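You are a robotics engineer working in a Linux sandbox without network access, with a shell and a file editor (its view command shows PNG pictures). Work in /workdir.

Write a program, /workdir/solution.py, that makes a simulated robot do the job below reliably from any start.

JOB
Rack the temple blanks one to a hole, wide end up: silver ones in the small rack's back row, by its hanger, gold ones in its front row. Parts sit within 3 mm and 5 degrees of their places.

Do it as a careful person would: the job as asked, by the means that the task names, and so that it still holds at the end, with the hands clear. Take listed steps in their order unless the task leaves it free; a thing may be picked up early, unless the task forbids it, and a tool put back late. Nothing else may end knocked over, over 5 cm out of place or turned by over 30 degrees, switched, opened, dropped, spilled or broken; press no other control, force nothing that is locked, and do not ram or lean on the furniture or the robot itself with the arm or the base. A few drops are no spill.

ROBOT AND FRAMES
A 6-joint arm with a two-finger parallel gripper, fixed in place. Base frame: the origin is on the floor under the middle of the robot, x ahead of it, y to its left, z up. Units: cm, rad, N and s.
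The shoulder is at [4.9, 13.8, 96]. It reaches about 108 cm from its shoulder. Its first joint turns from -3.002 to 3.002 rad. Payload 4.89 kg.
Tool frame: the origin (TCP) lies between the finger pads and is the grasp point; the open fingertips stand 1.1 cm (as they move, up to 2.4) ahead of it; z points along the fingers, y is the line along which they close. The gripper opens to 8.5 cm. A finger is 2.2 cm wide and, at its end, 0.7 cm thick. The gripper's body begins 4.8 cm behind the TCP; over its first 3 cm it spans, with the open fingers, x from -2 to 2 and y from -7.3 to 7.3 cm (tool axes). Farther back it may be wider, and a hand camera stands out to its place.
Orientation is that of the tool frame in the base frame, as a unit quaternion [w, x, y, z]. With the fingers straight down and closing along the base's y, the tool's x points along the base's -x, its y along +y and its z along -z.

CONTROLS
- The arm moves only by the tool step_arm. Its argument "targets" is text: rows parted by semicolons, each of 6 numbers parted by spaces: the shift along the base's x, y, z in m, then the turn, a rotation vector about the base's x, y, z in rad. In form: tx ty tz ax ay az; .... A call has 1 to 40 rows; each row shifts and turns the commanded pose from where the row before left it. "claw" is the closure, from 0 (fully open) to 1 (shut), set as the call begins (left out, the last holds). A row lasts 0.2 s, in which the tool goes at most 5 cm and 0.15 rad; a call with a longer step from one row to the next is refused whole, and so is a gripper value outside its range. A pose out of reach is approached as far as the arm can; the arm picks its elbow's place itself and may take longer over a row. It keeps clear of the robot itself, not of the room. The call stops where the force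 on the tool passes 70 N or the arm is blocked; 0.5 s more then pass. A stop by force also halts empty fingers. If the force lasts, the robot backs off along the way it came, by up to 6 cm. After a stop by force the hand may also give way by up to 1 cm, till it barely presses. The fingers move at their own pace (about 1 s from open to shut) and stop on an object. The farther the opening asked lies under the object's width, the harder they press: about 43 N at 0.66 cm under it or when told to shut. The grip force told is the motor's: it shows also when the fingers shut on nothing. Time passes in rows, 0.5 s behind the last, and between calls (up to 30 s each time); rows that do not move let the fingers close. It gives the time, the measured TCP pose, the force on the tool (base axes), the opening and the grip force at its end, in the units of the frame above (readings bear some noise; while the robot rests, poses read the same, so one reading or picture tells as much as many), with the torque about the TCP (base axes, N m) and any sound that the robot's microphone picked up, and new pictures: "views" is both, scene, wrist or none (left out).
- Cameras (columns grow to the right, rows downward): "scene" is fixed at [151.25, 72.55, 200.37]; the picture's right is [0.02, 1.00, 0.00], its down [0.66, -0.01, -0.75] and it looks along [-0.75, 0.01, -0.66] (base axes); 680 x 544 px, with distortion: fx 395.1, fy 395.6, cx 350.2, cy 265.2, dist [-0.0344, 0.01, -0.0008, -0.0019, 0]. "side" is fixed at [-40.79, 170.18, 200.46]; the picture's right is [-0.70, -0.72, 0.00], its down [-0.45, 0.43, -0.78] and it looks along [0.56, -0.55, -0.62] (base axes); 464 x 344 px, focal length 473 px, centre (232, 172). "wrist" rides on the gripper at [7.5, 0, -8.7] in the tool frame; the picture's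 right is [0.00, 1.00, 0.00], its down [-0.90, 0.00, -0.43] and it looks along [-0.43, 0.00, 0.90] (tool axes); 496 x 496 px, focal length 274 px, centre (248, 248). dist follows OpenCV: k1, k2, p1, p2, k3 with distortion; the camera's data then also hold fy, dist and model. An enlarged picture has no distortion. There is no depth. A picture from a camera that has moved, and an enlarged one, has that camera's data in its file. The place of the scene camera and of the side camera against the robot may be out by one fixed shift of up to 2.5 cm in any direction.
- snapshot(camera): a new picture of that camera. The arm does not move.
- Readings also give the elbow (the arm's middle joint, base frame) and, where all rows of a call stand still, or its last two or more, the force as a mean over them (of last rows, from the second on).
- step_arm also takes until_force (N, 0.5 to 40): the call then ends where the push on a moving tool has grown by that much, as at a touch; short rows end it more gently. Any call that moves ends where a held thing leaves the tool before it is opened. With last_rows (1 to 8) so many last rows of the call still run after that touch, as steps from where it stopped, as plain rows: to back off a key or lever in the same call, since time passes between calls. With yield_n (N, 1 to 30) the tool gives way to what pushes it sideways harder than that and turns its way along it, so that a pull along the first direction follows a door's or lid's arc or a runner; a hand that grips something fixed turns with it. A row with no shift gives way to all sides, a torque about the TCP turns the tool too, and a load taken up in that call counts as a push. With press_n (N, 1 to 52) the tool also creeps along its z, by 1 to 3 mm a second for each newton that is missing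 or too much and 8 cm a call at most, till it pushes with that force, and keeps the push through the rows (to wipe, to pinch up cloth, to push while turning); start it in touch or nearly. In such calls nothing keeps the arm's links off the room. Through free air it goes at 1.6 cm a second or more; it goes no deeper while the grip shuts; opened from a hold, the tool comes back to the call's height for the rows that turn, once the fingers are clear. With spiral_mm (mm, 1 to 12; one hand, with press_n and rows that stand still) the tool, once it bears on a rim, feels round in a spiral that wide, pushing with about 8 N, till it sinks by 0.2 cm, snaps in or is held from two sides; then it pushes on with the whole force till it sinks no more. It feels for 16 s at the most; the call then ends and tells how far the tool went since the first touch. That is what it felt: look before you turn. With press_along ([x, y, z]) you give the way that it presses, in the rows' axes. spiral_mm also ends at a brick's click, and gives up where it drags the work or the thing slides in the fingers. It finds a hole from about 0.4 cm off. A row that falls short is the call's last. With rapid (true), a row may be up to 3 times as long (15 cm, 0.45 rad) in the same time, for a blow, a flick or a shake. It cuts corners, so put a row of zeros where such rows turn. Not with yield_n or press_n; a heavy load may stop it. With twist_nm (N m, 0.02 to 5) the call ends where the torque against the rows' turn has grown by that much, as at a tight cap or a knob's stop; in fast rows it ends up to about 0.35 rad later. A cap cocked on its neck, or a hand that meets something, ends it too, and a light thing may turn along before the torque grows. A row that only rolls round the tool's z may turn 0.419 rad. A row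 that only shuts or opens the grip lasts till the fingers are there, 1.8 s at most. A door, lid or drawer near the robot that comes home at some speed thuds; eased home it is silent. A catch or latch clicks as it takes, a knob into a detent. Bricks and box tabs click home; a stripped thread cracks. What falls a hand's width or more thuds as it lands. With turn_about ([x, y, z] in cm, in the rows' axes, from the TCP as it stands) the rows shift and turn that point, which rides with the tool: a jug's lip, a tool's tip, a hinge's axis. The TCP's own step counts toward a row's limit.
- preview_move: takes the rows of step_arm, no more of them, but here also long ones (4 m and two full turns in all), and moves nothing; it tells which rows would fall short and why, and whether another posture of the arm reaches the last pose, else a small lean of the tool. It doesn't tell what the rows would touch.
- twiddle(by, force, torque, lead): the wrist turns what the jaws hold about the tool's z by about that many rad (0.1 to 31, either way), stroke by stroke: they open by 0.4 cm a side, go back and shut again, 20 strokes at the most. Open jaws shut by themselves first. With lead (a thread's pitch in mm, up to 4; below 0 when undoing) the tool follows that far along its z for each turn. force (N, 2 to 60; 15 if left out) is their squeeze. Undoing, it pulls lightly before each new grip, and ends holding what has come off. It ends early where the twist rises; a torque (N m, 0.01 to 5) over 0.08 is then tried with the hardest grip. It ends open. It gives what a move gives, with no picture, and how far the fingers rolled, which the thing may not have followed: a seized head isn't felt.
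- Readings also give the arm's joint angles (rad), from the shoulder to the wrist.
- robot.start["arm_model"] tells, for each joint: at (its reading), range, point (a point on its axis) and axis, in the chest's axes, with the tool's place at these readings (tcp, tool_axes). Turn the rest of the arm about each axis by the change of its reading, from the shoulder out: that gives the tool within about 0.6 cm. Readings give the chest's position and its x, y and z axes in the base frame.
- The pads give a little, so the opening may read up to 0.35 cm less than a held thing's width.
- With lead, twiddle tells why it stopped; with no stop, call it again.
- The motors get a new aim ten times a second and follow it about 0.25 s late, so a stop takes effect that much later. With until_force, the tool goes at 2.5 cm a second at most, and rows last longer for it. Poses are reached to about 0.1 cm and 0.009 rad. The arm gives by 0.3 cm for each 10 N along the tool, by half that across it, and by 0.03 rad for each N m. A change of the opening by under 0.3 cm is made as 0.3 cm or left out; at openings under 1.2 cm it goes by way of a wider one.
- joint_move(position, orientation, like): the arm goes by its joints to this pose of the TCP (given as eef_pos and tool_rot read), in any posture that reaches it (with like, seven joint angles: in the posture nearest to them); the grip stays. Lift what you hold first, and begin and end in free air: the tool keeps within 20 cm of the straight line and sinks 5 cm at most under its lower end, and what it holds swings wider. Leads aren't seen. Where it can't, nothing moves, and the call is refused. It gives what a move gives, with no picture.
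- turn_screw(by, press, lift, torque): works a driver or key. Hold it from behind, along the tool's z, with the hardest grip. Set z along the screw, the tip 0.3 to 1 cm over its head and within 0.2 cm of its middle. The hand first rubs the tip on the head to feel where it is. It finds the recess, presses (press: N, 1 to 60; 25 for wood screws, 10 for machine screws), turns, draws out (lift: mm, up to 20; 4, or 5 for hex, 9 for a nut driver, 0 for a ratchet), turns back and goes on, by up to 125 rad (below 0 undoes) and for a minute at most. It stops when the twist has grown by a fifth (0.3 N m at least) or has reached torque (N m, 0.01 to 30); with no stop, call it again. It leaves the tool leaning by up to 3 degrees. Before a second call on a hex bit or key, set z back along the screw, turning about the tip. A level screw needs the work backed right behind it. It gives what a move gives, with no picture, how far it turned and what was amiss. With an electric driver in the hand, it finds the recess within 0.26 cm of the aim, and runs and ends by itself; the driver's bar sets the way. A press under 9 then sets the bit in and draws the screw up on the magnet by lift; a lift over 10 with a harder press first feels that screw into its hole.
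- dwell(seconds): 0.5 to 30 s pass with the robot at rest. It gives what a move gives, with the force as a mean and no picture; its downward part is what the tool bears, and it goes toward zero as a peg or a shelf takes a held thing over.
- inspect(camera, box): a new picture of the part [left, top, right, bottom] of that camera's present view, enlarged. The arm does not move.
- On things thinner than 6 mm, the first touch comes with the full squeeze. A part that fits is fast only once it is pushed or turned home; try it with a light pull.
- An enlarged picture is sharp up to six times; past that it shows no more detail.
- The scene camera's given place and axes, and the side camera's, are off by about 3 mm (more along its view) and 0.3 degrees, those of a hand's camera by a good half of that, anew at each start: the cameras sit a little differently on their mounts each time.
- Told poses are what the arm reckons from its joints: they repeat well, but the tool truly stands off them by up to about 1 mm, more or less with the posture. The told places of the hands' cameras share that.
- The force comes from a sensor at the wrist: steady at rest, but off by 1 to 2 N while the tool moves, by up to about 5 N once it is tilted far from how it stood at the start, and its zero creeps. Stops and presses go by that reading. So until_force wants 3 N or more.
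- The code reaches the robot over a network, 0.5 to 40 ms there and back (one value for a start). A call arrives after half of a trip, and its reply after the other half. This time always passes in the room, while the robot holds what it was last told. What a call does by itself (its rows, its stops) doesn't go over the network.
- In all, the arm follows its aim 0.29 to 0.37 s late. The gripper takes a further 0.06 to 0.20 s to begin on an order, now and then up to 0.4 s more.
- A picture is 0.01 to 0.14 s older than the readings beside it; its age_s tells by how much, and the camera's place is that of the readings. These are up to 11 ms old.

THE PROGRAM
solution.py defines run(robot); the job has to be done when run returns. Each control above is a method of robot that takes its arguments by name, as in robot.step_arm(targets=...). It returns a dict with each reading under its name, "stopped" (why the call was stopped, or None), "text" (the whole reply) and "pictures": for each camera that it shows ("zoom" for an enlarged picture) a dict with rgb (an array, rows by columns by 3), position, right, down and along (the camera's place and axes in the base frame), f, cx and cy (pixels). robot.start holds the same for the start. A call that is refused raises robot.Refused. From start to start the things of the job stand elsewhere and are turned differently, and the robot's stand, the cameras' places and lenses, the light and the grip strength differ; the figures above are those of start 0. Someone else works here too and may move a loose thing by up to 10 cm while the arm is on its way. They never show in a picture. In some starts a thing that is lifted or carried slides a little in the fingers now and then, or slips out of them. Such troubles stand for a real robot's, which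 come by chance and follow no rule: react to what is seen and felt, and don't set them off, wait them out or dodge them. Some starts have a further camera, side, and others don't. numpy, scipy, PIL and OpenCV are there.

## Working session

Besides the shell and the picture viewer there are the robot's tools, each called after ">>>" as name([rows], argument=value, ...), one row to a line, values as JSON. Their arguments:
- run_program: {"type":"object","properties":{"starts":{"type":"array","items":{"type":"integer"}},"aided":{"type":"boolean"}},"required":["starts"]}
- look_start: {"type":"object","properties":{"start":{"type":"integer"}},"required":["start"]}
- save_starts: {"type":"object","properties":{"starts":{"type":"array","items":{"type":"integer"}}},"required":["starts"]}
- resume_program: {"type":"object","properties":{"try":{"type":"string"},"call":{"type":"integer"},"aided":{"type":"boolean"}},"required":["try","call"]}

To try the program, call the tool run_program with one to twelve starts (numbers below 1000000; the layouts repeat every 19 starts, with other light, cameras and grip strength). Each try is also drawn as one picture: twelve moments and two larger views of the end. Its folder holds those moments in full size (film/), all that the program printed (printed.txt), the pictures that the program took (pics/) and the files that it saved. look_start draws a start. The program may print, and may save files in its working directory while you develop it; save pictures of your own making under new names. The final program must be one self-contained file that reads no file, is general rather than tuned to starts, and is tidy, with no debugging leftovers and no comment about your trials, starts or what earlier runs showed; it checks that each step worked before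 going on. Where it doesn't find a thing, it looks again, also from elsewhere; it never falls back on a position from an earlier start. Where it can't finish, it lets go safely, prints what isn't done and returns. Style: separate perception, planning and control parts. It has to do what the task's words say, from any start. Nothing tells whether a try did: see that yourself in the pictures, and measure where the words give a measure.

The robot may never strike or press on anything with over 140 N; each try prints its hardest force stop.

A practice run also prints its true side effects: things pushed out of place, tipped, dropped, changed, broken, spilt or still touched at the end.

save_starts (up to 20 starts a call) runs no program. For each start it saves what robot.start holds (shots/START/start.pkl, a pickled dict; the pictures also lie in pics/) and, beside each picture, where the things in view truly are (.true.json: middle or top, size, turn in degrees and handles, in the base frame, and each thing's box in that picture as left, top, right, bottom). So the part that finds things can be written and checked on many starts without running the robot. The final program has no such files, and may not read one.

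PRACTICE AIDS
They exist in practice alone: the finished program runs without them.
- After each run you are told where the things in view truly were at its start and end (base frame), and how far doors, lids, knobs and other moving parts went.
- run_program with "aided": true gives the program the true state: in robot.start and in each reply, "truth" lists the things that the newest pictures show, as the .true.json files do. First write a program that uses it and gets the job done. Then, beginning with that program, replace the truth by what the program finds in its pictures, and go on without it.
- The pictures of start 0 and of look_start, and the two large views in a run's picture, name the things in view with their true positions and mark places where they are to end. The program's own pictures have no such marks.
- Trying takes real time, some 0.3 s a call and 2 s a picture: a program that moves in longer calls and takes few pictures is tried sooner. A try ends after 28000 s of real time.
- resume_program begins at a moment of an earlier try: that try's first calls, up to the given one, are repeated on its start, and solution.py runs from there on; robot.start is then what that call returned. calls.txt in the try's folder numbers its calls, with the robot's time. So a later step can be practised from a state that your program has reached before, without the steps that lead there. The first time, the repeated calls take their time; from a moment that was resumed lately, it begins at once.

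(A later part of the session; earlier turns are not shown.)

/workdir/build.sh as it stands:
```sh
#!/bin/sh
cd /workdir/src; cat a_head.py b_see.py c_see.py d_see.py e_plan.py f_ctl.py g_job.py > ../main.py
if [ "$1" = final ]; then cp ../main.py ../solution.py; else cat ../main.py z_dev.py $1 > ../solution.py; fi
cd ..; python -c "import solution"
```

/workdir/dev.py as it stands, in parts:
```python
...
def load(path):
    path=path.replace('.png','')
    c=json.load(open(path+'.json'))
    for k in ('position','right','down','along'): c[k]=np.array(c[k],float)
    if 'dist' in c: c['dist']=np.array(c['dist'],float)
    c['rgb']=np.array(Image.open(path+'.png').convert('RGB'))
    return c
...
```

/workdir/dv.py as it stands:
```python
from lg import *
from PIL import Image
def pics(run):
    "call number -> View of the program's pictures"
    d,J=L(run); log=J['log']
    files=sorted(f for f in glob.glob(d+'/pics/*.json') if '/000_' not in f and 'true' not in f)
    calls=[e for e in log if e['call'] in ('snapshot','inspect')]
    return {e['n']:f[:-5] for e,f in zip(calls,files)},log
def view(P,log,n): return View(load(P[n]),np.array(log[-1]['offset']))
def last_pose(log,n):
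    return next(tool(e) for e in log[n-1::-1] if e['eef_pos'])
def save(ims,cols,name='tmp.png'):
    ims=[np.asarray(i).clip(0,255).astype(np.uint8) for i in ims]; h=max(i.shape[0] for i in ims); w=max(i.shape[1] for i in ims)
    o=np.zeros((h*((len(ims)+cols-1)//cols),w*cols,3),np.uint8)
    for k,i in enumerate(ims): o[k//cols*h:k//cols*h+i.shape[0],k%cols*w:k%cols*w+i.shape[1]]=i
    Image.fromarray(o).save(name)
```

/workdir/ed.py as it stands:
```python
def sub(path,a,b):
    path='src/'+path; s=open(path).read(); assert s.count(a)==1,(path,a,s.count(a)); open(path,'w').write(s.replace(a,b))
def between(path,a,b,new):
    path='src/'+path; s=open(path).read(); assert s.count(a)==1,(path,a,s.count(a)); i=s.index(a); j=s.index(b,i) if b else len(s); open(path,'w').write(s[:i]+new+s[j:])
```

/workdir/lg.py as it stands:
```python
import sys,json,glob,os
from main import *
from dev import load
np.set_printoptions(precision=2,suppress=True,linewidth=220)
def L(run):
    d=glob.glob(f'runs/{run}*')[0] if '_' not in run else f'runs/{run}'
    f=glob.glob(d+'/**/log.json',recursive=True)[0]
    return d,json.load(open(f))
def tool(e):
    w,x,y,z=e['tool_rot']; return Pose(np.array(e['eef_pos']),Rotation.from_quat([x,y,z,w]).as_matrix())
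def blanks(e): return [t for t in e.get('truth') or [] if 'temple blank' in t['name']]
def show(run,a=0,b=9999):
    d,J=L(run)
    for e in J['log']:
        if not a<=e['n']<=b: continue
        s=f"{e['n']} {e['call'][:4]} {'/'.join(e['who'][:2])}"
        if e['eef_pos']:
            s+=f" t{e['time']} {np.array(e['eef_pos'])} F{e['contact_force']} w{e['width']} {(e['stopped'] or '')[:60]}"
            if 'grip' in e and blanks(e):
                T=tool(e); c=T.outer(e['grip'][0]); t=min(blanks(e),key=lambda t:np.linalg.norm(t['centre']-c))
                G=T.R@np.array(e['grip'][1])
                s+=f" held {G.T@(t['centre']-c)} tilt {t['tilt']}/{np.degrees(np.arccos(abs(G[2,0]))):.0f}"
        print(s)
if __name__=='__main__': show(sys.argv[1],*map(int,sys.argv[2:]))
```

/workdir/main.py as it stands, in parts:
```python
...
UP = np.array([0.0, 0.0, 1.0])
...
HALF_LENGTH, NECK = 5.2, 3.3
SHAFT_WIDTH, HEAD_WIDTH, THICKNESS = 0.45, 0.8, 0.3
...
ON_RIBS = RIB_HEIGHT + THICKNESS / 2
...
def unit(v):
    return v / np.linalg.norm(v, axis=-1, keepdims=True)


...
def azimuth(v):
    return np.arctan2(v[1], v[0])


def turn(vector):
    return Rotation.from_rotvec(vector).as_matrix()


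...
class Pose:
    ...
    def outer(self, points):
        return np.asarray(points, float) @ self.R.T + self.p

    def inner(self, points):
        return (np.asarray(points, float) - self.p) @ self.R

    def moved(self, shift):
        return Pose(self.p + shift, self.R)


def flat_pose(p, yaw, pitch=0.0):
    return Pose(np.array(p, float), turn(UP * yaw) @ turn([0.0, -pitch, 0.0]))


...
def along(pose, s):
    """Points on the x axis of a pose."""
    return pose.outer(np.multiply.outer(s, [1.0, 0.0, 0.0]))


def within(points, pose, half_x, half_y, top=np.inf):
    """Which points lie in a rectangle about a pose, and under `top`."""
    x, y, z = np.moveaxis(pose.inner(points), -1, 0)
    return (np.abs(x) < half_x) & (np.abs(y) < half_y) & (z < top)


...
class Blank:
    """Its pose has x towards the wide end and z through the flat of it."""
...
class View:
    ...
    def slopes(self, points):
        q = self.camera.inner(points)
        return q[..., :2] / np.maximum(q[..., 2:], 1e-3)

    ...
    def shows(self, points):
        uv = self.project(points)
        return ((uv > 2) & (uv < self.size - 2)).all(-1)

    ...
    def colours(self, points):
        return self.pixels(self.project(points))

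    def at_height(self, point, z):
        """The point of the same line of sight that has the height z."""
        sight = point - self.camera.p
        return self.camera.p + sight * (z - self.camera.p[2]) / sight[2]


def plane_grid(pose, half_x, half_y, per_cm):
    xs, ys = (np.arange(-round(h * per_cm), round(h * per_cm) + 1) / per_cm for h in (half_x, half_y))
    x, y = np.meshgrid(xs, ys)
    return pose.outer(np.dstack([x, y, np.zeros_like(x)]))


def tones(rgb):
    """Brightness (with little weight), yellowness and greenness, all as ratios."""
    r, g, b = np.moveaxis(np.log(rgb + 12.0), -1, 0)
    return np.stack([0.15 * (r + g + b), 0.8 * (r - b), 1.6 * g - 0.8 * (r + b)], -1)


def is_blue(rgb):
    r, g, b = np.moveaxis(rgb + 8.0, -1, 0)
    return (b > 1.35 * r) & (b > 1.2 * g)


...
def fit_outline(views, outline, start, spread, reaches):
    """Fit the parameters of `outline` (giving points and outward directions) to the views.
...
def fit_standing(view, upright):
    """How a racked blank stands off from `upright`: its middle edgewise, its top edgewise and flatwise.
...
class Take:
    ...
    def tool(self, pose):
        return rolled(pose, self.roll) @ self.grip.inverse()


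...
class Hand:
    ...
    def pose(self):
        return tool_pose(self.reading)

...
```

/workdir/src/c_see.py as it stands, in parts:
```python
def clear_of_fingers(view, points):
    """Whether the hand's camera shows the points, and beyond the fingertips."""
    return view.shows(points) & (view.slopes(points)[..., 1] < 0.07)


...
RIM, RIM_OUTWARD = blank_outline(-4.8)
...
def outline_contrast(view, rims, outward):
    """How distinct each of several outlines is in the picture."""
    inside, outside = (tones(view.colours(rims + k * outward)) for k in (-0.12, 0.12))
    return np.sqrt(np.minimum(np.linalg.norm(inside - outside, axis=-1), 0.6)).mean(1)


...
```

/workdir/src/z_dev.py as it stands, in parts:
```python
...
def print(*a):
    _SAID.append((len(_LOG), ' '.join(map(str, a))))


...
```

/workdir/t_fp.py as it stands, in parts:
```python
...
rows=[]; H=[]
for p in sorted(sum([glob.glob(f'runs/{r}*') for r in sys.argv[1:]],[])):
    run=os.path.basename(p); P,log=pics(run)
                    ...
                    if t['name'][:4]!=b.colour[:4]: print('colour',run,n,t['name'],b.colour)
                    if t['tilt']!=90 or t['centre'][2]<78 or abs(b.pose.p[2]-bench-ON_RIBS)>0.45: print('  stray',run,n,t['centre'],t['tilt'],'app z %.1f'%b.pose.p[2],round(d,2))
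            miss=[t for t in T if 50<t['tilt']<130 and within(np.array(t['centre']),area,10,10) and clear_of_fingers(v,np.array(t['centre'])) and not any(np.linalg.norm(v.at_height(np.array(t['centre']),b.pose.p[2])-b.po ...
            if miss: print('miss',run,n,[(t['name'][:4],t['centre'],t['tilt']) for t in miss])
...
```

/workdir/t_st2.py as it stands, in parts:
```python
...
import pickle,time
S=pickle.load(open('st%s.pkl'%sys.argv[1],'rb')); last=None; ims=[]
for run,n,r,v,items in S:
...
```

View /workdir/tmp.png

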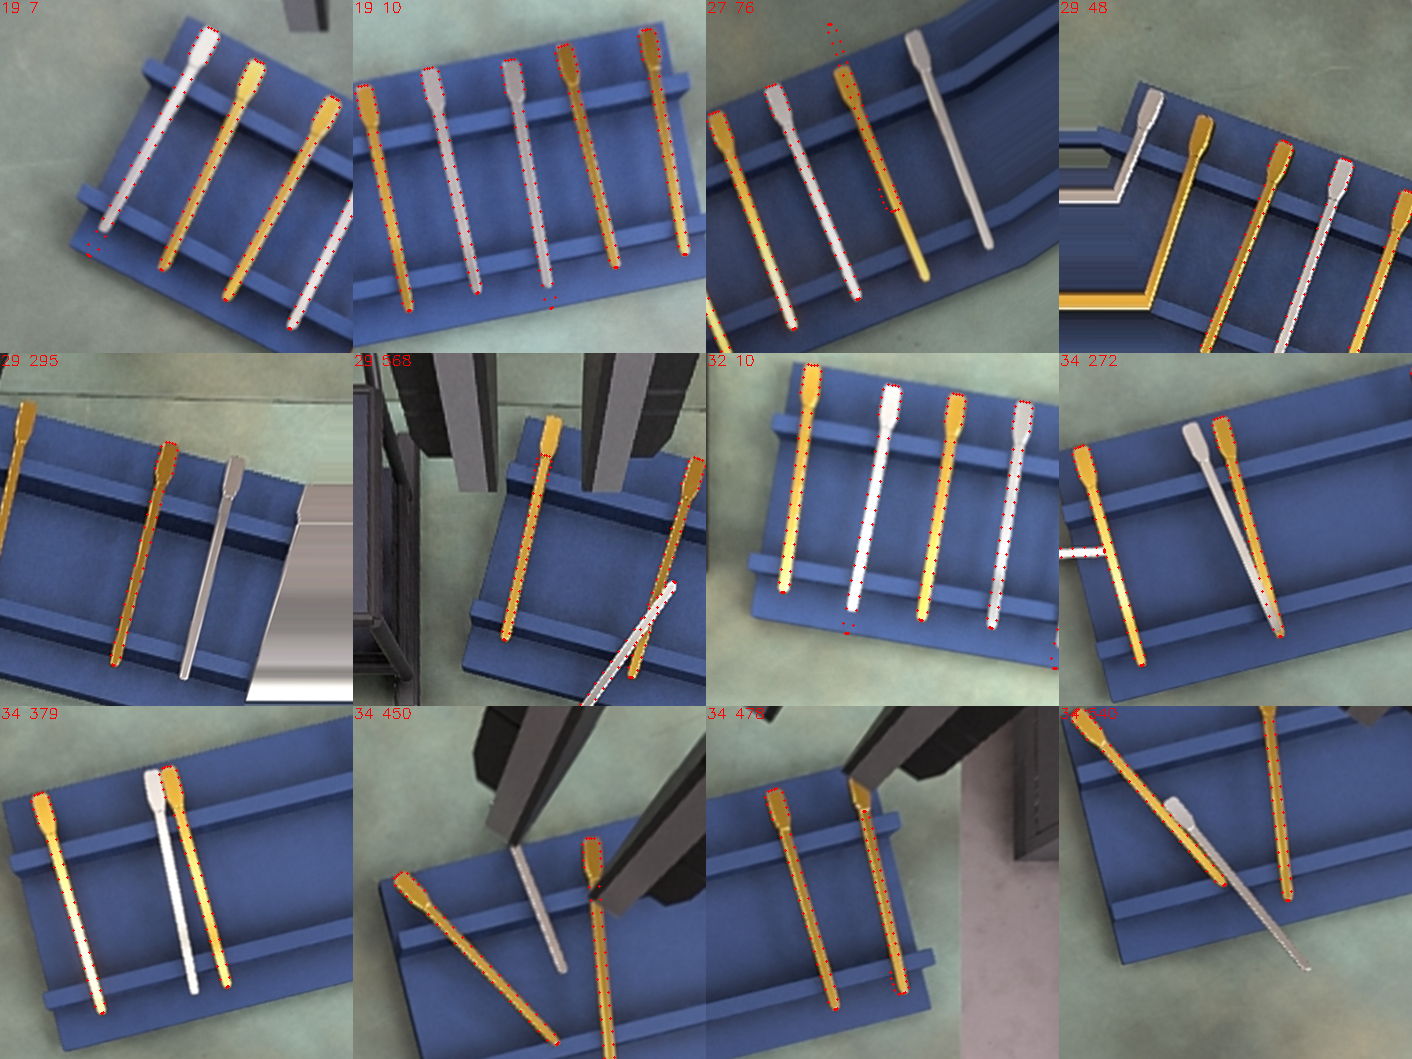

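```bash
cd /workdir && cat > t_lu.py <<'EOF'
from dv import *
import pickle
rows=pickle.load(open('fp.pkl','rb')); cache={}; acc={}
def f(rgb):
    t=tones(rgb); t[...,0]/=0.45; return t.reshape(-1,3)
for run,n,b,d in rows:
    if d>0.2: continue
    if run not in cache: cache[run]=pics(run)
    v=view(*cache[run],n); A=acc.setdefault(run,{})
    A.setdefault(b.colour,[]).append(f(v.colours(b.pose.outer([[[s,0,0.1] for s in np.linspace(-4.8,4.8,30)]]))))
    px=v.rgb[::6,::6]; t=f(px); m=(t[:,2]>0.05)&(t[:,0]>4.5)&(abs(t[:,1])<0.3)
    A.setdefault('bench',[]).append(t[m][::10]); A.setdefault('blue',[]).append(t[is_blue(px).ravel()][::10])
for run,A in acc.items():
    print(run[-2:],*[f"{k[:3]} "+' '.join('%.2f/%.2f/%.2f'%tuple(x) for x in np.percentile(np.vstack(A[k]),[3,50,97],axis=0).T) for k in ('silver','bench')],'gold Y %.2f/%.2f/%.2f'%tuple(np.percentile(np.vstack(A['gold'])[:,1],[3,15,50])),'blue Y %.2f'%np.percentile(np.vstack(A['blue'])[:,1],90),sep=' | ')
EOF
python t_lu.py
```

```text
19 | sil 5.12/5.42/5.51 0.01/0.04/0.06 -0.05/-0.03/0.01 | ben 4.78/5.10/5.33 -0.07/-0.02/0.05 0.06/0.09/0.12 | gold Y 0.23/0.64/0.78 | blue Y -0.40
23 | sil 5.20/5.44/5.59 0.00/0.09/0.13 -0.04/-0.02/0.00 | ben 4.76/5.06/5.31 0.05/0.11/0.18 0.08/0.12/0.15 | gold Y 0.21/0.74/0.96 | blue Y -0.27
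24 | sil 5.18/5.35/5.54 -0.03/0.02/0.04 -0.01/0.01/0.03 | ben 4.73/5.05/5.26 -0.07/-0.01/0.09 0.10/0.13/0.16 | gold Y 0.02/0.38/0.88 | blue Y -0.40
26 | sil 5.30/5.50/5.58 0.02/0.07/0.10 0.00/0.02/0.02 | ben 4.76/5.03/5.26 -0.01/0.06/0.13 0.10/0.13/0.16 | gold Y 0.14/0.32/0.92 | blue Y -0.31
27 | sil 5.13/5.41/5.55 0.02/0.04/0.08 -0.02/-0.00/0.01 | ben 4.57/4.77/4.98 -0.03/0.05/0.15 0.07/0.11/0.15 | gold Y 0.07/0.25/0.78 | blue Y -0.29
28 | sil 5.13/5.48/5.59 -0.02/0.00/0.04 -0.03/-0.00/0.01 | ben 4.71/5.04/5.27 -0.08/-0.02/0.07 0.07/0.11/0.14 | gold Y 0.05/0.58/0.86 | blue Y -0.35
29 | sil 5.08/5.30/5.58 0.00/0.06/0.09 -0.02/-0.00/0.02 | ben 4.64/4.97/5.20 -0.03/0.03/0.10 0.09/0.13/0.16 | gold Y 0.40/0.80/0.95 | blue Y -0.33
30 | sil 5.07/5.25/5.58 -0.07/-0.05/0.00 -0.03/-0.00/0.02 | ben 4.64/4.93/5.15 -0.11/-0.06/0.01 0.09/0.14/0.18 | gold Y 0.43/0.78/0.84 | blue Y -0.42
31 | sil 5.27/5.58/5.59 -0.05/-0.00/0.00 -0.04/-0.00/0.01 | ben 4.69/4.93/5.16 -0.09/-0.04/0.05 0.07/0.11/0.14 | gold Y 0.01/0.34/0.81 | blue Y -0.37
32 | sil 5.28/5.58/5.59 -0.00/0.00/0.04 -0.01/0.00/0.01 | ben 4.84/5.21/5.46 -0.02/0.03/0.11 0.11/0.15/0.17 | gold Y 0.29/0.53/0.83 | blue Y -0.35
34 | sil 5.24/5.47/5.59 0.00/0.05/0.08 -0.01/-0.00/0.01 | ben 4.66/4.96/5.20 -0.03/0.03/0.13 0.08/0.12/0.15 | gold Y 0.07/0.35/0.89 | blue Y -0.33
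37 | sil 4.99/5.37/5.54 -0.03/0.01/0.05 -0.01/0.01/0.02 | ben 4.62/4.85/5.05 -0.05/0.01/0.07 0.11/0.15/0.17 | gold Y 0.03/0.34/0.88 | blue Y -0.33
```

```bash
cd /workdir && python - <<'EOF'
from ed import *
between('c_see.py','def thin_lines(','def hole_map','''def lustres(view, points):
    """How much points look like any metal, like gold and like silver; a step of 1 is a clear one."""
    r, g, b = np.moveaxis(np.log(view.colours(points) + 12.0), -1, 0)
    metal, yellow = 3 * r - 2 * g, np.maximum(r - b, 0)
    return np.stack([metal, yellow, metal - 2 * yellow], -1) / 0.4


def flanks(image, rows):
    """By how much each row of an image exceeds those on its two sides, from -1 to 1."""
    return np.tanh([image - np.roll(image, rows, 0), image - np.roll(image, -rows, 0)])


def thin_lines(view, area, half):
    """Middles and directions of shiny lines as wide as a shaft, the most distinct first."""
    per_cm = 10
    grid = plane_grid(area, half, half, per_cm)
    image, mask = lustres(view, grid), clear_of_fingers(view, grid).astype(np.float32)
    rows, columns = mask.shape
    side = int(np.hypot(rows, columns)) + 1
    best, best_angle = np.zeros_like(mask), np.zeros_like(mask)
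    for degrees in range(0, 180, 3):
        matrix = cv2.getRotationMatrix2D((columns / 2, rows / 2), degrees, 1.0)
        matrix[:, 2] += ((side - columns) / 2, (side - rows) / 2)
        turned = cv2.blur(cv2.warpAffine(image, matrix, (side, side), borderMode=cv2.BORDER_REPLICATE), (7, 3))
        ridge = np.maximum(flanks(turned, 5).min(0), 0) * cv2.warpAffine(mask, matrix, (side, side))[..., None]
        score = cv2.warpAffine(cv2.blur(ridge, (10 * per_cm, 3)).max(-1), matrix, (columns, rows),
                               flags=cv2.WARP_INVERSE_MAP | cv2.INTER_LINEAR)
        best_angle[score > best] = np.radians(degrees)
        best = np.maximum(best, score)
    peaks = np.argwhere((best == maximum_filter(best, 7)) & (best > 0.22))
    peaks = sorted(map(tuple, peaks), key=lambda peak: -best[peak])
    return [Pose(grid[peak], area.R @ turn(UP * best_angle[peak])) for peak in peaks]


def centre_line(view, line, aside):
    """The line, shifted and turned onto the middle of a shaft, and the lustre that shows that best."""
    per_cm, trials = 20, []
    for angle in np.radians(np.arange(-3, 3.1, 0.5)):
        pose = Pose(line.p, line.R @ turn(UP * angle))
        grid = plane_grid(pose, 4.5, 1.4, per_cm)
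        score = np.maximum(flanks(cv2.blur(lustres(view, grid), (7, 3)), 10).min(0), 0).mean(1)
        score = gaussian_filter1d(score, 2.0, axis=0) * (np.abs(pose.inner(grid[:, :1])[..., 1]) <= aside)
        row, kind = np.unravel_index(score.argmax(), score.shape)
        trials.append((score.max(), Pose(grid[row].mean(0), pose.R), kind))
    return max(trials, key=lambda trial: trial[0])[1:]


def trace_blank(view, line, aside=0.2):
    """Where the tip and the wide end of a blank along a line appear; None if it isn't one."""
    line, kind = centre_line(view, line, aside)
    per_cm, middle = 20, 16
    grid = plane_grid(line, 10, middle / per_cm, per_cm)
    strip = cv2.blur(lustres(view, grid)[..., kind], (3, 3))
    sides = flanks(strip, 11)[:, middle] * view.shows(grid[middle])
    run = np.cumsum(sides.mean(0) - 0.3) / per_cm
    length = (np.arange(len(run)) - np.arange(len(run))[:, None]) / per_cm
    score = run - run[:, None] - 0.08 * (length - 2 * HALF_LENGTH) ** 2
    first, last = np.unravel_index(score.argmax(), score.shape)
    if not 7.5 < length[first, last] < 12.5 or np.mean(sides.min(0)[first:last] > 0.35) < 0.45:
        return None
    half_level = np.maximum((strip[middle] + strip[[1, -2]].min(0)) / 2, strip[middle] - 1.5)
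    filled = np.clip(2 * (strip - half_level) + 0.5, 0, 1)
    width = np.minimum(filled[middle - 11:middle].sum(0), filled[middle + 1:middle + 12].sum(0))
    ends = grid[middle, [first + 1, last]]
    return ends if np.median(width[first + 6:first + 28]) < np.median(width[last - 28:last - 6]) else ends[::-1]


def between_ends(tip, top):
    axis = unit(top - tip)
    return flat_pose((tip + top) / 2, azimuth(axis), np.arcsin(axis[2]))


def as_long_as_a_blank(view, ends):
    """The pose on the lines of sight to two points, parallel to them, that has a blank's length."""
    sights = ends - view.camera.p
    return between_ends(*view.camera.p + sights * 2 * HALF_LENGTH / np.linalg.norm(ends[1] - ends[0]))


def fit_blank(views, pose, height_spread, pitch_spread=1e-3):
    """A lying blank's pose, fitted to its edges."""
    def outline(x):
        guess = flat_pose(x[:3], x[3], x[4])
        return guess.outer(RIM), RIM_OUTWARD @ guess.R.T

    start = [*pose.p, azimuth(pose.R[:, 0]), np.arcsin(pose.R[2, 0])]
    x, _ = fit_outline(views, outline, start, np.array([1, 1, height_spread, 0.1, pitch_spread]), (0.2, 0.16, 0.14))
    return flat_pose(x[:3], x[3], x[4])


def shaft_contrast(view, poses):
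    """How well the shaft of a blank at each of these poses stands out from its sides."""
    strips = [[s, t, 0] for t in (-0.55, -0.12, 0.12, 0.55) for s in np.linspace(-4.6, 4.6, 40)]
    left, *inner, right = np.moveaxis(lustres(view, np.array([p.outer(strips) for p in poses])).reshape(-1, 4, 40, 3), 1, 0)
    return np.maximum(np.tanh(np.minimum(inner[0] - left, inner[1] - right)), 0).mean(1).max(-1)


def fit_in_depth(first, second, pose, heights):
    """The true pose of a blank that the first view shows at `pose`, by a second view; or None."""
    tip, top = along(pose, [-HALF_LENGTH, HALF_LENGTH])
    trials = [(first.at_height(tip, a), first.at_height(top, b)) for a, b in itertools.product(heights, repeat=2)]
    trials = [between_ends(a, b) for a, b in trials if abs(np.linalg.norm(b - a) - 2 * HALF_LENGTH - 0.1) < 0.8]
    score = shaft_contrast(second, trials) if trials else np.zeros(1)
    return fit_blank([first, second], trials[score.argmax()], 0.5, 0.1) if score.max() > 0.3 else None


def metal_of(view, pose):
    """'gold' or 'silver' by a blank's colour; None for any other. A glare can hide the gold."""
    face = [[[s, t, THICKNESS / 3] for s in np.linspace(-4.6, 4.8, 40)] for t in (-0.1, 0, 0.1)]
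    rgb = view.colours(pose.outer(face)).reshape(-1, 3)
    _, yellow, green = tones(rgb).T
    if np.percentile(yellow, 70) > 0.33:
        yellowest = yellow >= np.percentile(yellow, 70)
        return "gold" if 0.1 < np.median(green[yellowest] / yellow[yellowest]) < 1.5 else None
    greener = np.median(green - np.maximum(yellow, 0) / 2)
    return "silver" if np.median(yellow) > -0.2 and greener < 0.06 and np.median(rgb) > 85 else None


def find_blanks(view, area, half):
    """The blanks that lie in a square area, each taken to be level and as high as its length tells."""
    blanks = []
    for line in thin_lines(view, area, half)[:70]:
        ends = None if seen_along(view, blanks, line) else trace_blank(view, line)
        if ends is None or not clear_of_fingers(view, ends + 0.3 * unit(ends - ends[::-1])).all():
            continue
        pose = fit_blank([view], as_long_as_a_blank(view, ends), 1.0)
        colour = metal_of(view, pose)
        if colour and not seen_along(view, blanks, pose):
            blanks.append(Blank(pose, colour))
    return blanks


def seen_along(view, blanks, line):
    """Whether the view shows a line on one of the blanks."""
    points = along(line, [-2.0, 2.0])
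    return any(within(np.array([view.at_height(p, blank.pose.p[2]) for p in points]), blank.pose, 10, 0.35).all()
               for blank in blanks)


def on_axis(pose, line):
    s, t, _ = pose.inner(line.p)
    return abs(s) < 7 and abs(t) < 0.6 and abs(pose.R[:, 0] @ line.R[:, 0]) > 0.97


''')
between('d_see.py','def fit_standing','def fit_standing','''def outline_contrast(view, rims, outward):
    """How distinct each of several outlines is in the picture."""
    inside, outside = (tones(view.colours(rims + k * outward)) for k in (-0.12, 0.12))
    return np.sqrt(np.minimum(np.linalg.norm(inside - outside, axis=-1), 0.6)).mean(1)


''')
EOF
./build.sh; time python t_fp.py 011
```

```text
miss 011_start19 7 [('silv', [55.6, 71.5, 78.1], 90), ('gold', [56.2, 68.6, 78.1], 90)]
  stray 011_start19 10 [97.7, 20.1, 78.1] 90 app z 78.6 0.21
  stray 011_start19 10 [92.2, 23.5, 78.1] 90 app z 79.2 0.25
  stray 011_start23 7 [46.3, 77.2, 78.1] 90 app z 78.9 0.26
  stray 011_start23 10 [82.2, 29.9, 78.1] 90 app z 79.0 0.33
  stray 011_start23 10 [84.4, 27.1, 78.1] 90 app z 78.7 0.31
  stray 011_start24 9 [81.6, 34.6, 78.1] 90 app z 77.4 0.16
  stray 011_start24 9 [90.3, 25.0, 78.1] 90 app z 78.5 0.12
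miss 011_start24 122 [('gold', [77.4, 39.6, 78.1], 90)]
  stray 011_start24 125 [88.0, 27.7, 78.1] 90 app z 78.6 0.11
miss 011_start24 125 [('gold', [90.3, 25.0, 78.1], 90)]
miss 011_start24 131 [('gold', [77.4, 39.6, 78.1], 90)]
  stray 011_start26 7 [37.8, 63.4, 78.1] 90 app z 77.4 0.13
  stray 011_start26 10 [75.0, 19.1, 78.1] 90 app z 79.1 0.22
  stray 011_start26 10 [68.0, 30.0, 78.1] 90 app z 78.6 0.12
  stray 011_start26 10 [73.2, 22.1, 78.1] 90 app z 79.0 0.19
  stray 011_start27 7 [91.4, 26.2, 78.1] 90 app z 79.3 0.21
  stray 011_start27 7 [81.2, 38.5, 78.1] 90 app z 79.1 0.19
  stray 011_start27 7 [93.7, 23.5, 78.1] 90 app z 79.8 0.24
  stray 011_start27 7 [85.3, 33.4, 78.1] 90 app z 78.8 0.05
  stray 011_start27 10 [58.9, 63.9, 78.1] 90 app z 78.7 0.1
  stray 011_start27 19 [53.3, 66.5, 78.1] 90 app z 79.0 0.12
  stray 011_start27 76 [53.3, 66.5, 78.1] 90 app z 78.8 0.17
  stray 011_start27 76 [56.1, 65.5, 78.1] 90 app z 79.0 0.19
false 011_start27 76 gold [59.38 64.45 77.63] [ 0.39  0.92 -0.  ] 0.5
  stray 011_start27 148 [50.0, 67.8, 78.1] 90 app z 79.0 0.24
  stray 011_start27 148 [55.0, 64.7, 78.1] 90 app z 78.7 0.17
  stray 011_start27 148 [53.3, 66.5, 78.1] 90 app z 78.9 0.2
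  stray 011_start27 148 [58.9, 63.9, 78.1] 90 app z 78.9 0.19
  stray 011_start28 7 [42.4, 54.2, 78.1] 90 app z 79.2 0.26
miss 011_start28 7 [('gold', [39.2, 63.3, 78.1], 90)]
  stray 011_start28 10 [82.4, 24.3, 78.1] 90 app z 79.4 0.31
  stray 011_start28 10 [85.4, 22.3, 78.1] 90 app z 78.6 0.22
  stray 011_start29 7 [82.1, 30.3, 78.1] 90 app z 78.6 0.1
miss 011_start29 48 [('silv', [54.7, 53.2, 77.2], 102)]
  stray 011_start29 295 [65.3, 31.2, 76.1] 90 app z 75.8 0.08
  stray 011_start29 568 [76.5, 28.6, 77.6] 107 app z 78.9 0.26
miss 011_start29 568 [('gold', [78.8, 35.9, 78.1], 90), ('gold', [82.0, 30.4, 78.1], 90)]
  stray 011_start29 577 [76.5, 28.6, 77.6] 107 app z 78.0 0.23
miss 011_start29 577 [('gold', [78.8, 35.9, 78.1], 90)]
  stray 011_start30 7 [91.7, 31.0, 78.1] 90 app z 78.6 0.11
  stray 011_start30 10 [50.2, 73.8, 78.1] 90 app z 78.8 0.2
  stray 011_start31 7 [81.3, 23.7, 78.1] 90 app z 78.7 0.25
  stray 011_start31 7 [78.7, 26.1, 78.1] 90 app z 79.0 0.34
  stray 011_start31 194 [65.6, 36.6, 78.2] 87 app z 78.8 0.19
  stray 011_start32 7 [43.0, 56.7, 78.1] 90 app z 79.1 0.2
  stray 011_start32 7 [39.9, 58.5, 78.1] 90 app z 79.8 0.27
  stray 011_start32 7 [48.2, 53.4, 78.1] 90 app z 79.1 0.16
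  stray 011_start32 10 [78.2, 27.3, 78.1] 90 app z 79.3 0.25
  stray 011_start32 10 [85.8, 16.8, 78.1] 90 app z 78.5 0.08
  stray 011_start32 10 [80.2, 24.9, 78.1] 90 app z 78.5 0.08
  stray 011_start32 10 [76.3, 29.8, 78.1] 90 app z 80.5 0.45
  stray 011_start32 109 [43.0, 56.7, 78.1] 90 app z 80.1 0.38
  stray 011_start32 109 [39.9, 58.4, 78.1] 90 app z 80.3 0.42
  stray 011_start32 257 [48.2, 53.4, 78.1] 90 app z 79.2 0.18
  stray 011_start32 257 [43.0, 56.7, 78.1] 90 app z 79.9 0.31
  stray 011_start34 10 [72.5, 26.8, 78.1] 90 app z 76.9 0.16
  stray 011_start34 10 [67.0, 30.4, 78.1] 90 app z 77.4 0.13
  stray 011_start34 260 [63.5, 34.5, 76.6] 95 app z 77.1 0.06
  stray 011_start34 272 [71.8, 27.3, 78.2] 92 app z 78.5 0.1
  stray 011_start34 272 [63.5, 34.5, 76.6] 95 app z 75.1 0.09
false 011_start34 272 silver [73.96 19.43 90.26] [ 0.88 -0.47 -0.  ] 2.0
miss 011_start34 450 [('gold', [72.8, 26.5, 78.1], 90), ('silv', [72.9, 31.2, 77.8], 109)]
miss 011_start34 457 [('gold', [72.8, 26.5, 78.1], 90), ('silv', [72.9, 31.2, 77.8], 109)]
  stray 011_start34 462 [34.8, 61.2, 78.1] 90 app z 79.1 0.15
  stray 011_start34 462 [37.6, 59.2, 78.1] 90 app z 78.8 0.05
  stray 011_start34 465 [80.6, 22.0, 78.1] 90 app z 77.2 0.12
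miss 011_start34 465 [('gold', [68.6, 30.2, 78.1], 90), ('silv', [72.9, 31.2, 77.8], 109)]
  stray 011_start34 470 [68.6, 30.2, 78.1] 90 app z 77.2 0.14
  stray 011_start34 470 [72.9, 31.2, 77.8] 109 app z 74.9 0.47
  stray 011_start34 478 [80.6, 22.0, 78.1] 90 app z 78.8 0.27
  stray 011_start34 478 [72.9, 31.2, 77.8] 109 app z 72.4 0.32
colour 011_start34 478 gold temple blank silver
miss 011_start34 478 [('gold', [83.7, 20.2, 78.1], 90)]
  stray 011_start34 540 [68.4, 24.8, 78.2] 104 app z 77.2 0.18
miss 011_start34 540 [('gold', [72.8, 26.5, 78.1], 90)]
  stray 011_start34 545 [68.4, 24.8, 78.2] 104 app z 76.0 0.18
  stray 011_start34 552 [37.6, 59.2, 78.1] 90 app z 77.5 0.18
  stray 011_start34 555 [72.8, 26.5, 78.1] 90 app z 77.5 0.08
  stray 011_start34 555 [68.4, 24.8, 78.2] 104 app z 75.7 0.2
  stray 011_start34 560 [68.4, 24.8, 78.2] 104 app z 75.6 0.23
  stray 011_start34 560 [68.3, 30.2, 78.1] 90 app z 77.1 0.17
  stray 011_start34 565 [34.8, 61.2, 78.1] 90 app z 79.1 0.17
  stray 011_start34 565 [37.6, 59.2, 78.1] 90 app z 78.8 0.06
  stray 011_start34 568 [80.6, 22.0, 78.1] 90 app z 77.1 0.1
  stray 011_start34 568 [68.4, 24.8, 78.2] 104 app z 75.4 0.23
miss 011_start34 568 [('gold', [68.3, 30.2, 78.1], 90)]
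  stray 011_start34 594 [68.4, 24.8, 78.2] 104 app z 76.7 0.2
miss 011_start34 594 [('gold', [72.8, 26.5, 78.1], 90)]
miss 011_start34 606 [('gold', [80.6, 22.0, 78.1], 90), ('gold', [83.7, 20.2, 78.1], 90)]
false 011_start34 627 gold [84.3  21.36 76.58] [0.53 0.85 0.  ] 1.1
false 011_start34 627 silver [81.29 24.82 73.97] [ 0.47  0.88 -0.  ] 2.1
  stray 011_start37 7 [33.8, 61.8, 78.1] 90 app z 76.6 0.24
  stray 011_start37 7 [36.9, 60.2, 78.1] 90 app z 76.3 0.17
  stray 011_start37 10 [73.2, 29.0, 78.1] 90 app z 76.5 0.21
274 [-2.61 -0.98 -0.03  1.03  1.85]
real	1m12.885s
user	1m9.661s
sys	0m8.160s
```

```bash
cd /workdir && cat > t_tr.py <<'EOF'
from dv import *
import pickle,main
rows=[r for r in pickle.load(open('fp.pkl','rb')) if r[3]<0.2]; cache={}; E=[]; ims=[]
for run,n,b,d in rows:
    if run not in cache: cache[run]=pics(run)
    v=view(*cache[run],n); e=trace_blank(v,b.pose.moved(b.pose.R[:,0]*0.7+b.pose.R[:,1]*0.05))
    x=np.full(2,9.) if e is None else b.pose.inner(e)[:,0]-[-5.2,5.2]
    E.append(x)
    if abs(x).max()>0.3 and len(ims)<32:
        im=np.ascontiguousarray(v.colours(plane_grid(b.pose,8,1.2,22)).astype(np.uint8)); cv2.putText(im,f'{run[-2:]} {n} {x}',(0,10),0,0.4,(255,0,0),1); ims.append(im)
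E=np.array(E); print(len(E),(E[:,0]==9).sum(),(abs(E).max(1)>0.3).sum(),np.percentile(E[E[:,0]<9],[1,5,25,50,75,95,99],axis=0).T)
if ims: save(ims,4)
EOF
python t_tr.py
```

```text
281 0 6 [[-0.2  -0.15 -0.1  -0.1  -0.1  -0.05  0.02]
 [ 0.1   0.1   0.15  0.2   0.25  0.25  0.3 ]]
```

View /workdir/tmp.png

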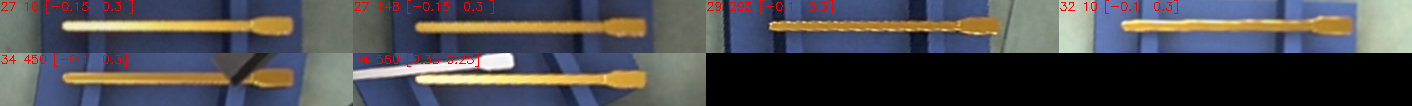

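```bash
cd /workdir && python - <<'EOF'
from ed import *
sub('c_see.py','''    """Whether the hand's camera shows the points, and beyond the fingertips."""
    return view.shows(points) & (view.slopes(points)[..., 1] < 0.07)''','''    """Whether the hand's camera shows the points, and beyond the wedge that the fingers hide."""
    right, down = np.moveaxis(view.slopes(points), -1, 0)
    return view.shows(points) & (down < 0.07 + np.maximum(np.abs(right) - 0.15, 0))''')
sub('c_see.py','''    ends = grid[middle, [first + 1, last]]
''','''    ends = grid[middle, [first + 4, last - 3]]
''')
sub('c_see.py','''        pose = fit_blank([view], as_long_as_a_blank(view, ends), 1.0)
''','''        pose = as_long_as_a_blank(view, ends)
''')
s=open('t_fp.py').read()
s=s.replace("abs(b.pose.p[2]-bench-ON_RIBS)>0.45","abs(b.pose.p[2]-bench-ON_RIBS)>0.8").replace("clear_of_fingers(v,np.array(t['centre']))","clear_of_fingers(v,np.array(t['centre'])+np.outer([-5.5,5.5],rack.R[:,1])).all()").replace("if t['tilt']!=90 or t['centre'][2]<78 or abs","if t['tilt']==90 and t['centre'][2]>78 and abs")
open('t_fp.py','w').write(s)
EOF
./build.sh; time python t_fp.py 011
```

```text
false 011_start27 76 gold [63.44 67.01 70.58] [0.39 0.92 0.  ] 2.3
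  stray 011_start29 48 [43.8, 59.2, 78.1] 90 app z 77.2 0.2
false 011_start29 295 gold [83.61 30.14 75.51] [0.85 0.53 0.  ] 0.6
false 011_start29 343 gold [102.66  40.69  66.69] [-0.92  0.39  0.  ] 20.4
false 011_start29 343 gold [95.95 39.27 74.58] [-0.91  0.4   0.  ] 15.8
  stray 011_start34 260 [72.5, 26.8, 78.1] 90 app z 77.3 0.34
  stray 011_start34 272 [72.4, 26.8, 78.1] 90 app z 77.3 0.12
colour 011_start34 478 gold temple blank silver
  stray 011_start34 560 [68.3, 30.2, 78.1] 90 app z 77.3 0.29
false 011_start34 627 gold [84.18 21.55 74.33] [0.53 0.85 0.  ] 0.8
false 011_start34 627 silver [80.9  25.76 70.66] [0.5  0.86 0.  ] 2.2
293 [-3.05 -0.65 -0.1   0.25  0.4 ]
real	1m9.020s
user	1m5.394s
sys	0m8.759s
```

```bash
cd /workdir && python - <<'EOF'
from ed import *
between('c_see.py','def fit_in_depth','def metal_of','''def refind_blank(views, pose, aside, height_spread, pitch_spread=1e-3):
    """A lying blank's pose, near the line of the given one, or None if the last view shows none there."""
    ends = trace_blank(views[-1], pose, aside)
    if ends is None or abs(np.linalg.norm(ends[1] - ends[0]) - 2 * HALF_LENGTH) > 0.9:
        return None
    pose = between_ends(*ends)
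    pose = pose.moved(ends[1] - along(pose, HALF_LENGTH))
    return fit_blank(views, pose, height_spread, pitch_spread)


def fit_in_depth(first, second, pose, heights):
    """The true pose of a blank that the first view shows at `pose`, by a second view; or None."""
    tip, top = along(pose, [-HALF_LENGTH, HALF_LENGTH])
    trials = [between_ends(first.at_height(tip, a), first.at_height(top, b))
              for a, b in itertools.product(heights, repeat=2)]
    return refind_blank([first, second], trials[shaft_contrast(second, trials).argmax()], 0.15, 0.5, 0.1)


''')
EOF
./build.sh; cat > t_cf.py <<'EOF'
from dv import *
E=[]; ims=[]; rng=np.random.default_rng(0)
for p in sorted(sum([glob.glob(f'runs/{r}*') for r in sys.argv[1:]],[])):
    run=os.path.basename(p); P,log=pics(run); seen=set()
    for n in P:
        if log[n-1]['who'][:2]!=['look','confirm']: continue
        nx=next((e for e in log[n:n+6] if 'grip' in e),None)
        if nx is None or nx['who'][0]!='rise': continue
        G=tool(log[nx['n']-2])@Pose(*map(np.array,nx['grip'])); key=tuple((G.p/1.5).round())+(G.R[0,0]>0,)
        if key in seen: continue
        seen.add(key); v=view(P,log,n); G=flat_pose(G.p,azimuth(G.R[:,0]),np.arcsin(G.R[2,0]))
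        r=refind_blank([v],G@flat_pose([rng.normal()*0.3,rng.normal()*0.15,0],rng.normal()*0.015),0.5,0.15)
        x=np.full(4,9.) if r is None else np.append(G.inner(r.p),r.R[:,0]@G.R[:,0]); E.append(x)
        if (abs(x[:3]).max()>0.3 or x[3]<0.999) and len(ims)<32:
            im=np.ascontiguousarray(v.colours(plane_grid(G,8,1.5,22)).astype(np.uint8)); cv2.putText(im,f'{run[-2:]} {n} {x}',(0,10),0,0.4,(255,0,0),1); ims.append(im)
E=np.array(E); print(len(E),(E[:,0]==9).sum(),(E[:,3]<0).sum(),np.percentile(E[E[:,0]<9],[1,5,25,50,75,95,99],axis=0).T)
if ims: save(ims,4)
EOF
python t_cf.py 011
```

```text
164 1 0 [[-0.02 -0.01 -0.   -0.   -0.    0.    0.55]
 [-0.11 -0.08 -0.04 -0.01  0.03  0.08  0.12]
 [-0.1  -0.02 -0.01 -0.   -0.    0.    0.11]
 [ 1.    1.    1.    1.    1.    1.    1.  ]]
```

View /workdir/tmp.png

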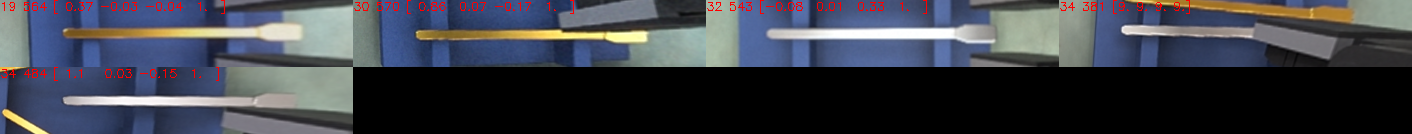

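```bash
cd /workdir && python - <<'EOF'
from ed import *
sub('c_see.py','''def trace_blank(view, line, aside=0.2):
    """Where the tip and the wide end of a blank along a line appear; None if it isn't one."""''','''def trace_blank(view, line, aside, length_spread):
    """Where the tip and the wide end of a blank along a line appear; None if it isn't one."""''')
between('c_see.py','    length = (np.arange(len(run))','    first, last = np.unravel','''    s = np.linspace(-10, 10, len(run))
    length, shift = s - s[:, None], (s + s[:, None]) / 2
    score = run - run[:, None] - ((length - 2 * HALF_LENGTH - 0.3) / length_spread) ** 2 - 0.05 * np.abs(shift)
''')
sub('c_see.py','else trace_blank(view, line)','else trace_blank(view, line, 0.2, 3.5)')
between('c_see.py','    ends = trace_blank(views[-1], pose, aside)','def fit_in_depth','''    ends = trace_blank(views[-1], pose, aside, 0.5)
    return None if ends is None else fit_blank(views, between_ends(*ends), height_spread, pitch_spread)


''')
EOF
./build.sh; python t_cf.py 011
```

```text
164 0 2 [[-0.07 -0.01 -0.   -0.    0.    0.    0.03]
 [-0.11 -0.08 -0.04 -0.01  0.03  0.08  0.12]
 [-0.07 -0.02 -0.01 -0.   -0.    0.    0.11]
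 [ 0.26  1.    1.    1.    1.    1.    1.  ]]
```

View /workdir/tmp.png

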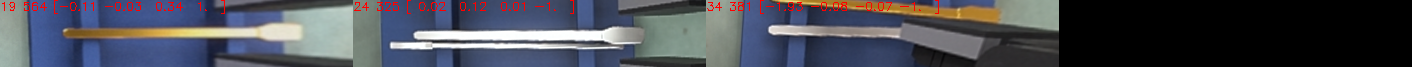

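```bash
cd /workdir && cat > t_st3.py <<'EOF'
from dv import *
import pickle,time
S=pickle.load(open('st%s.pkl'%sys.argv[1],'rb')); ims=[]
for run,n,r,v,items in S:
    v.rgb=v.rgb.astype(np.float32)
    k,up,o,t=items[-1]
    if len(ims)<48 and (t>5 or n%3==0 or fit_standing(v,up) is None):
        im=np.ascontiguousarray(v.colours(plane_grid(Pose(along(up,2.6),up.R@turn(UP*np.pi/2)),1.6,4,36))[...].astype(np.uint8))
        cv2.putText(im,f'{run} {t} {o[2]:+.1f}',(0,10),0,0.4,(255,0,0),1); ims.append(im)
save(ims,12)
EOF
python t_st3.py 011
```

```text
(no output)
```

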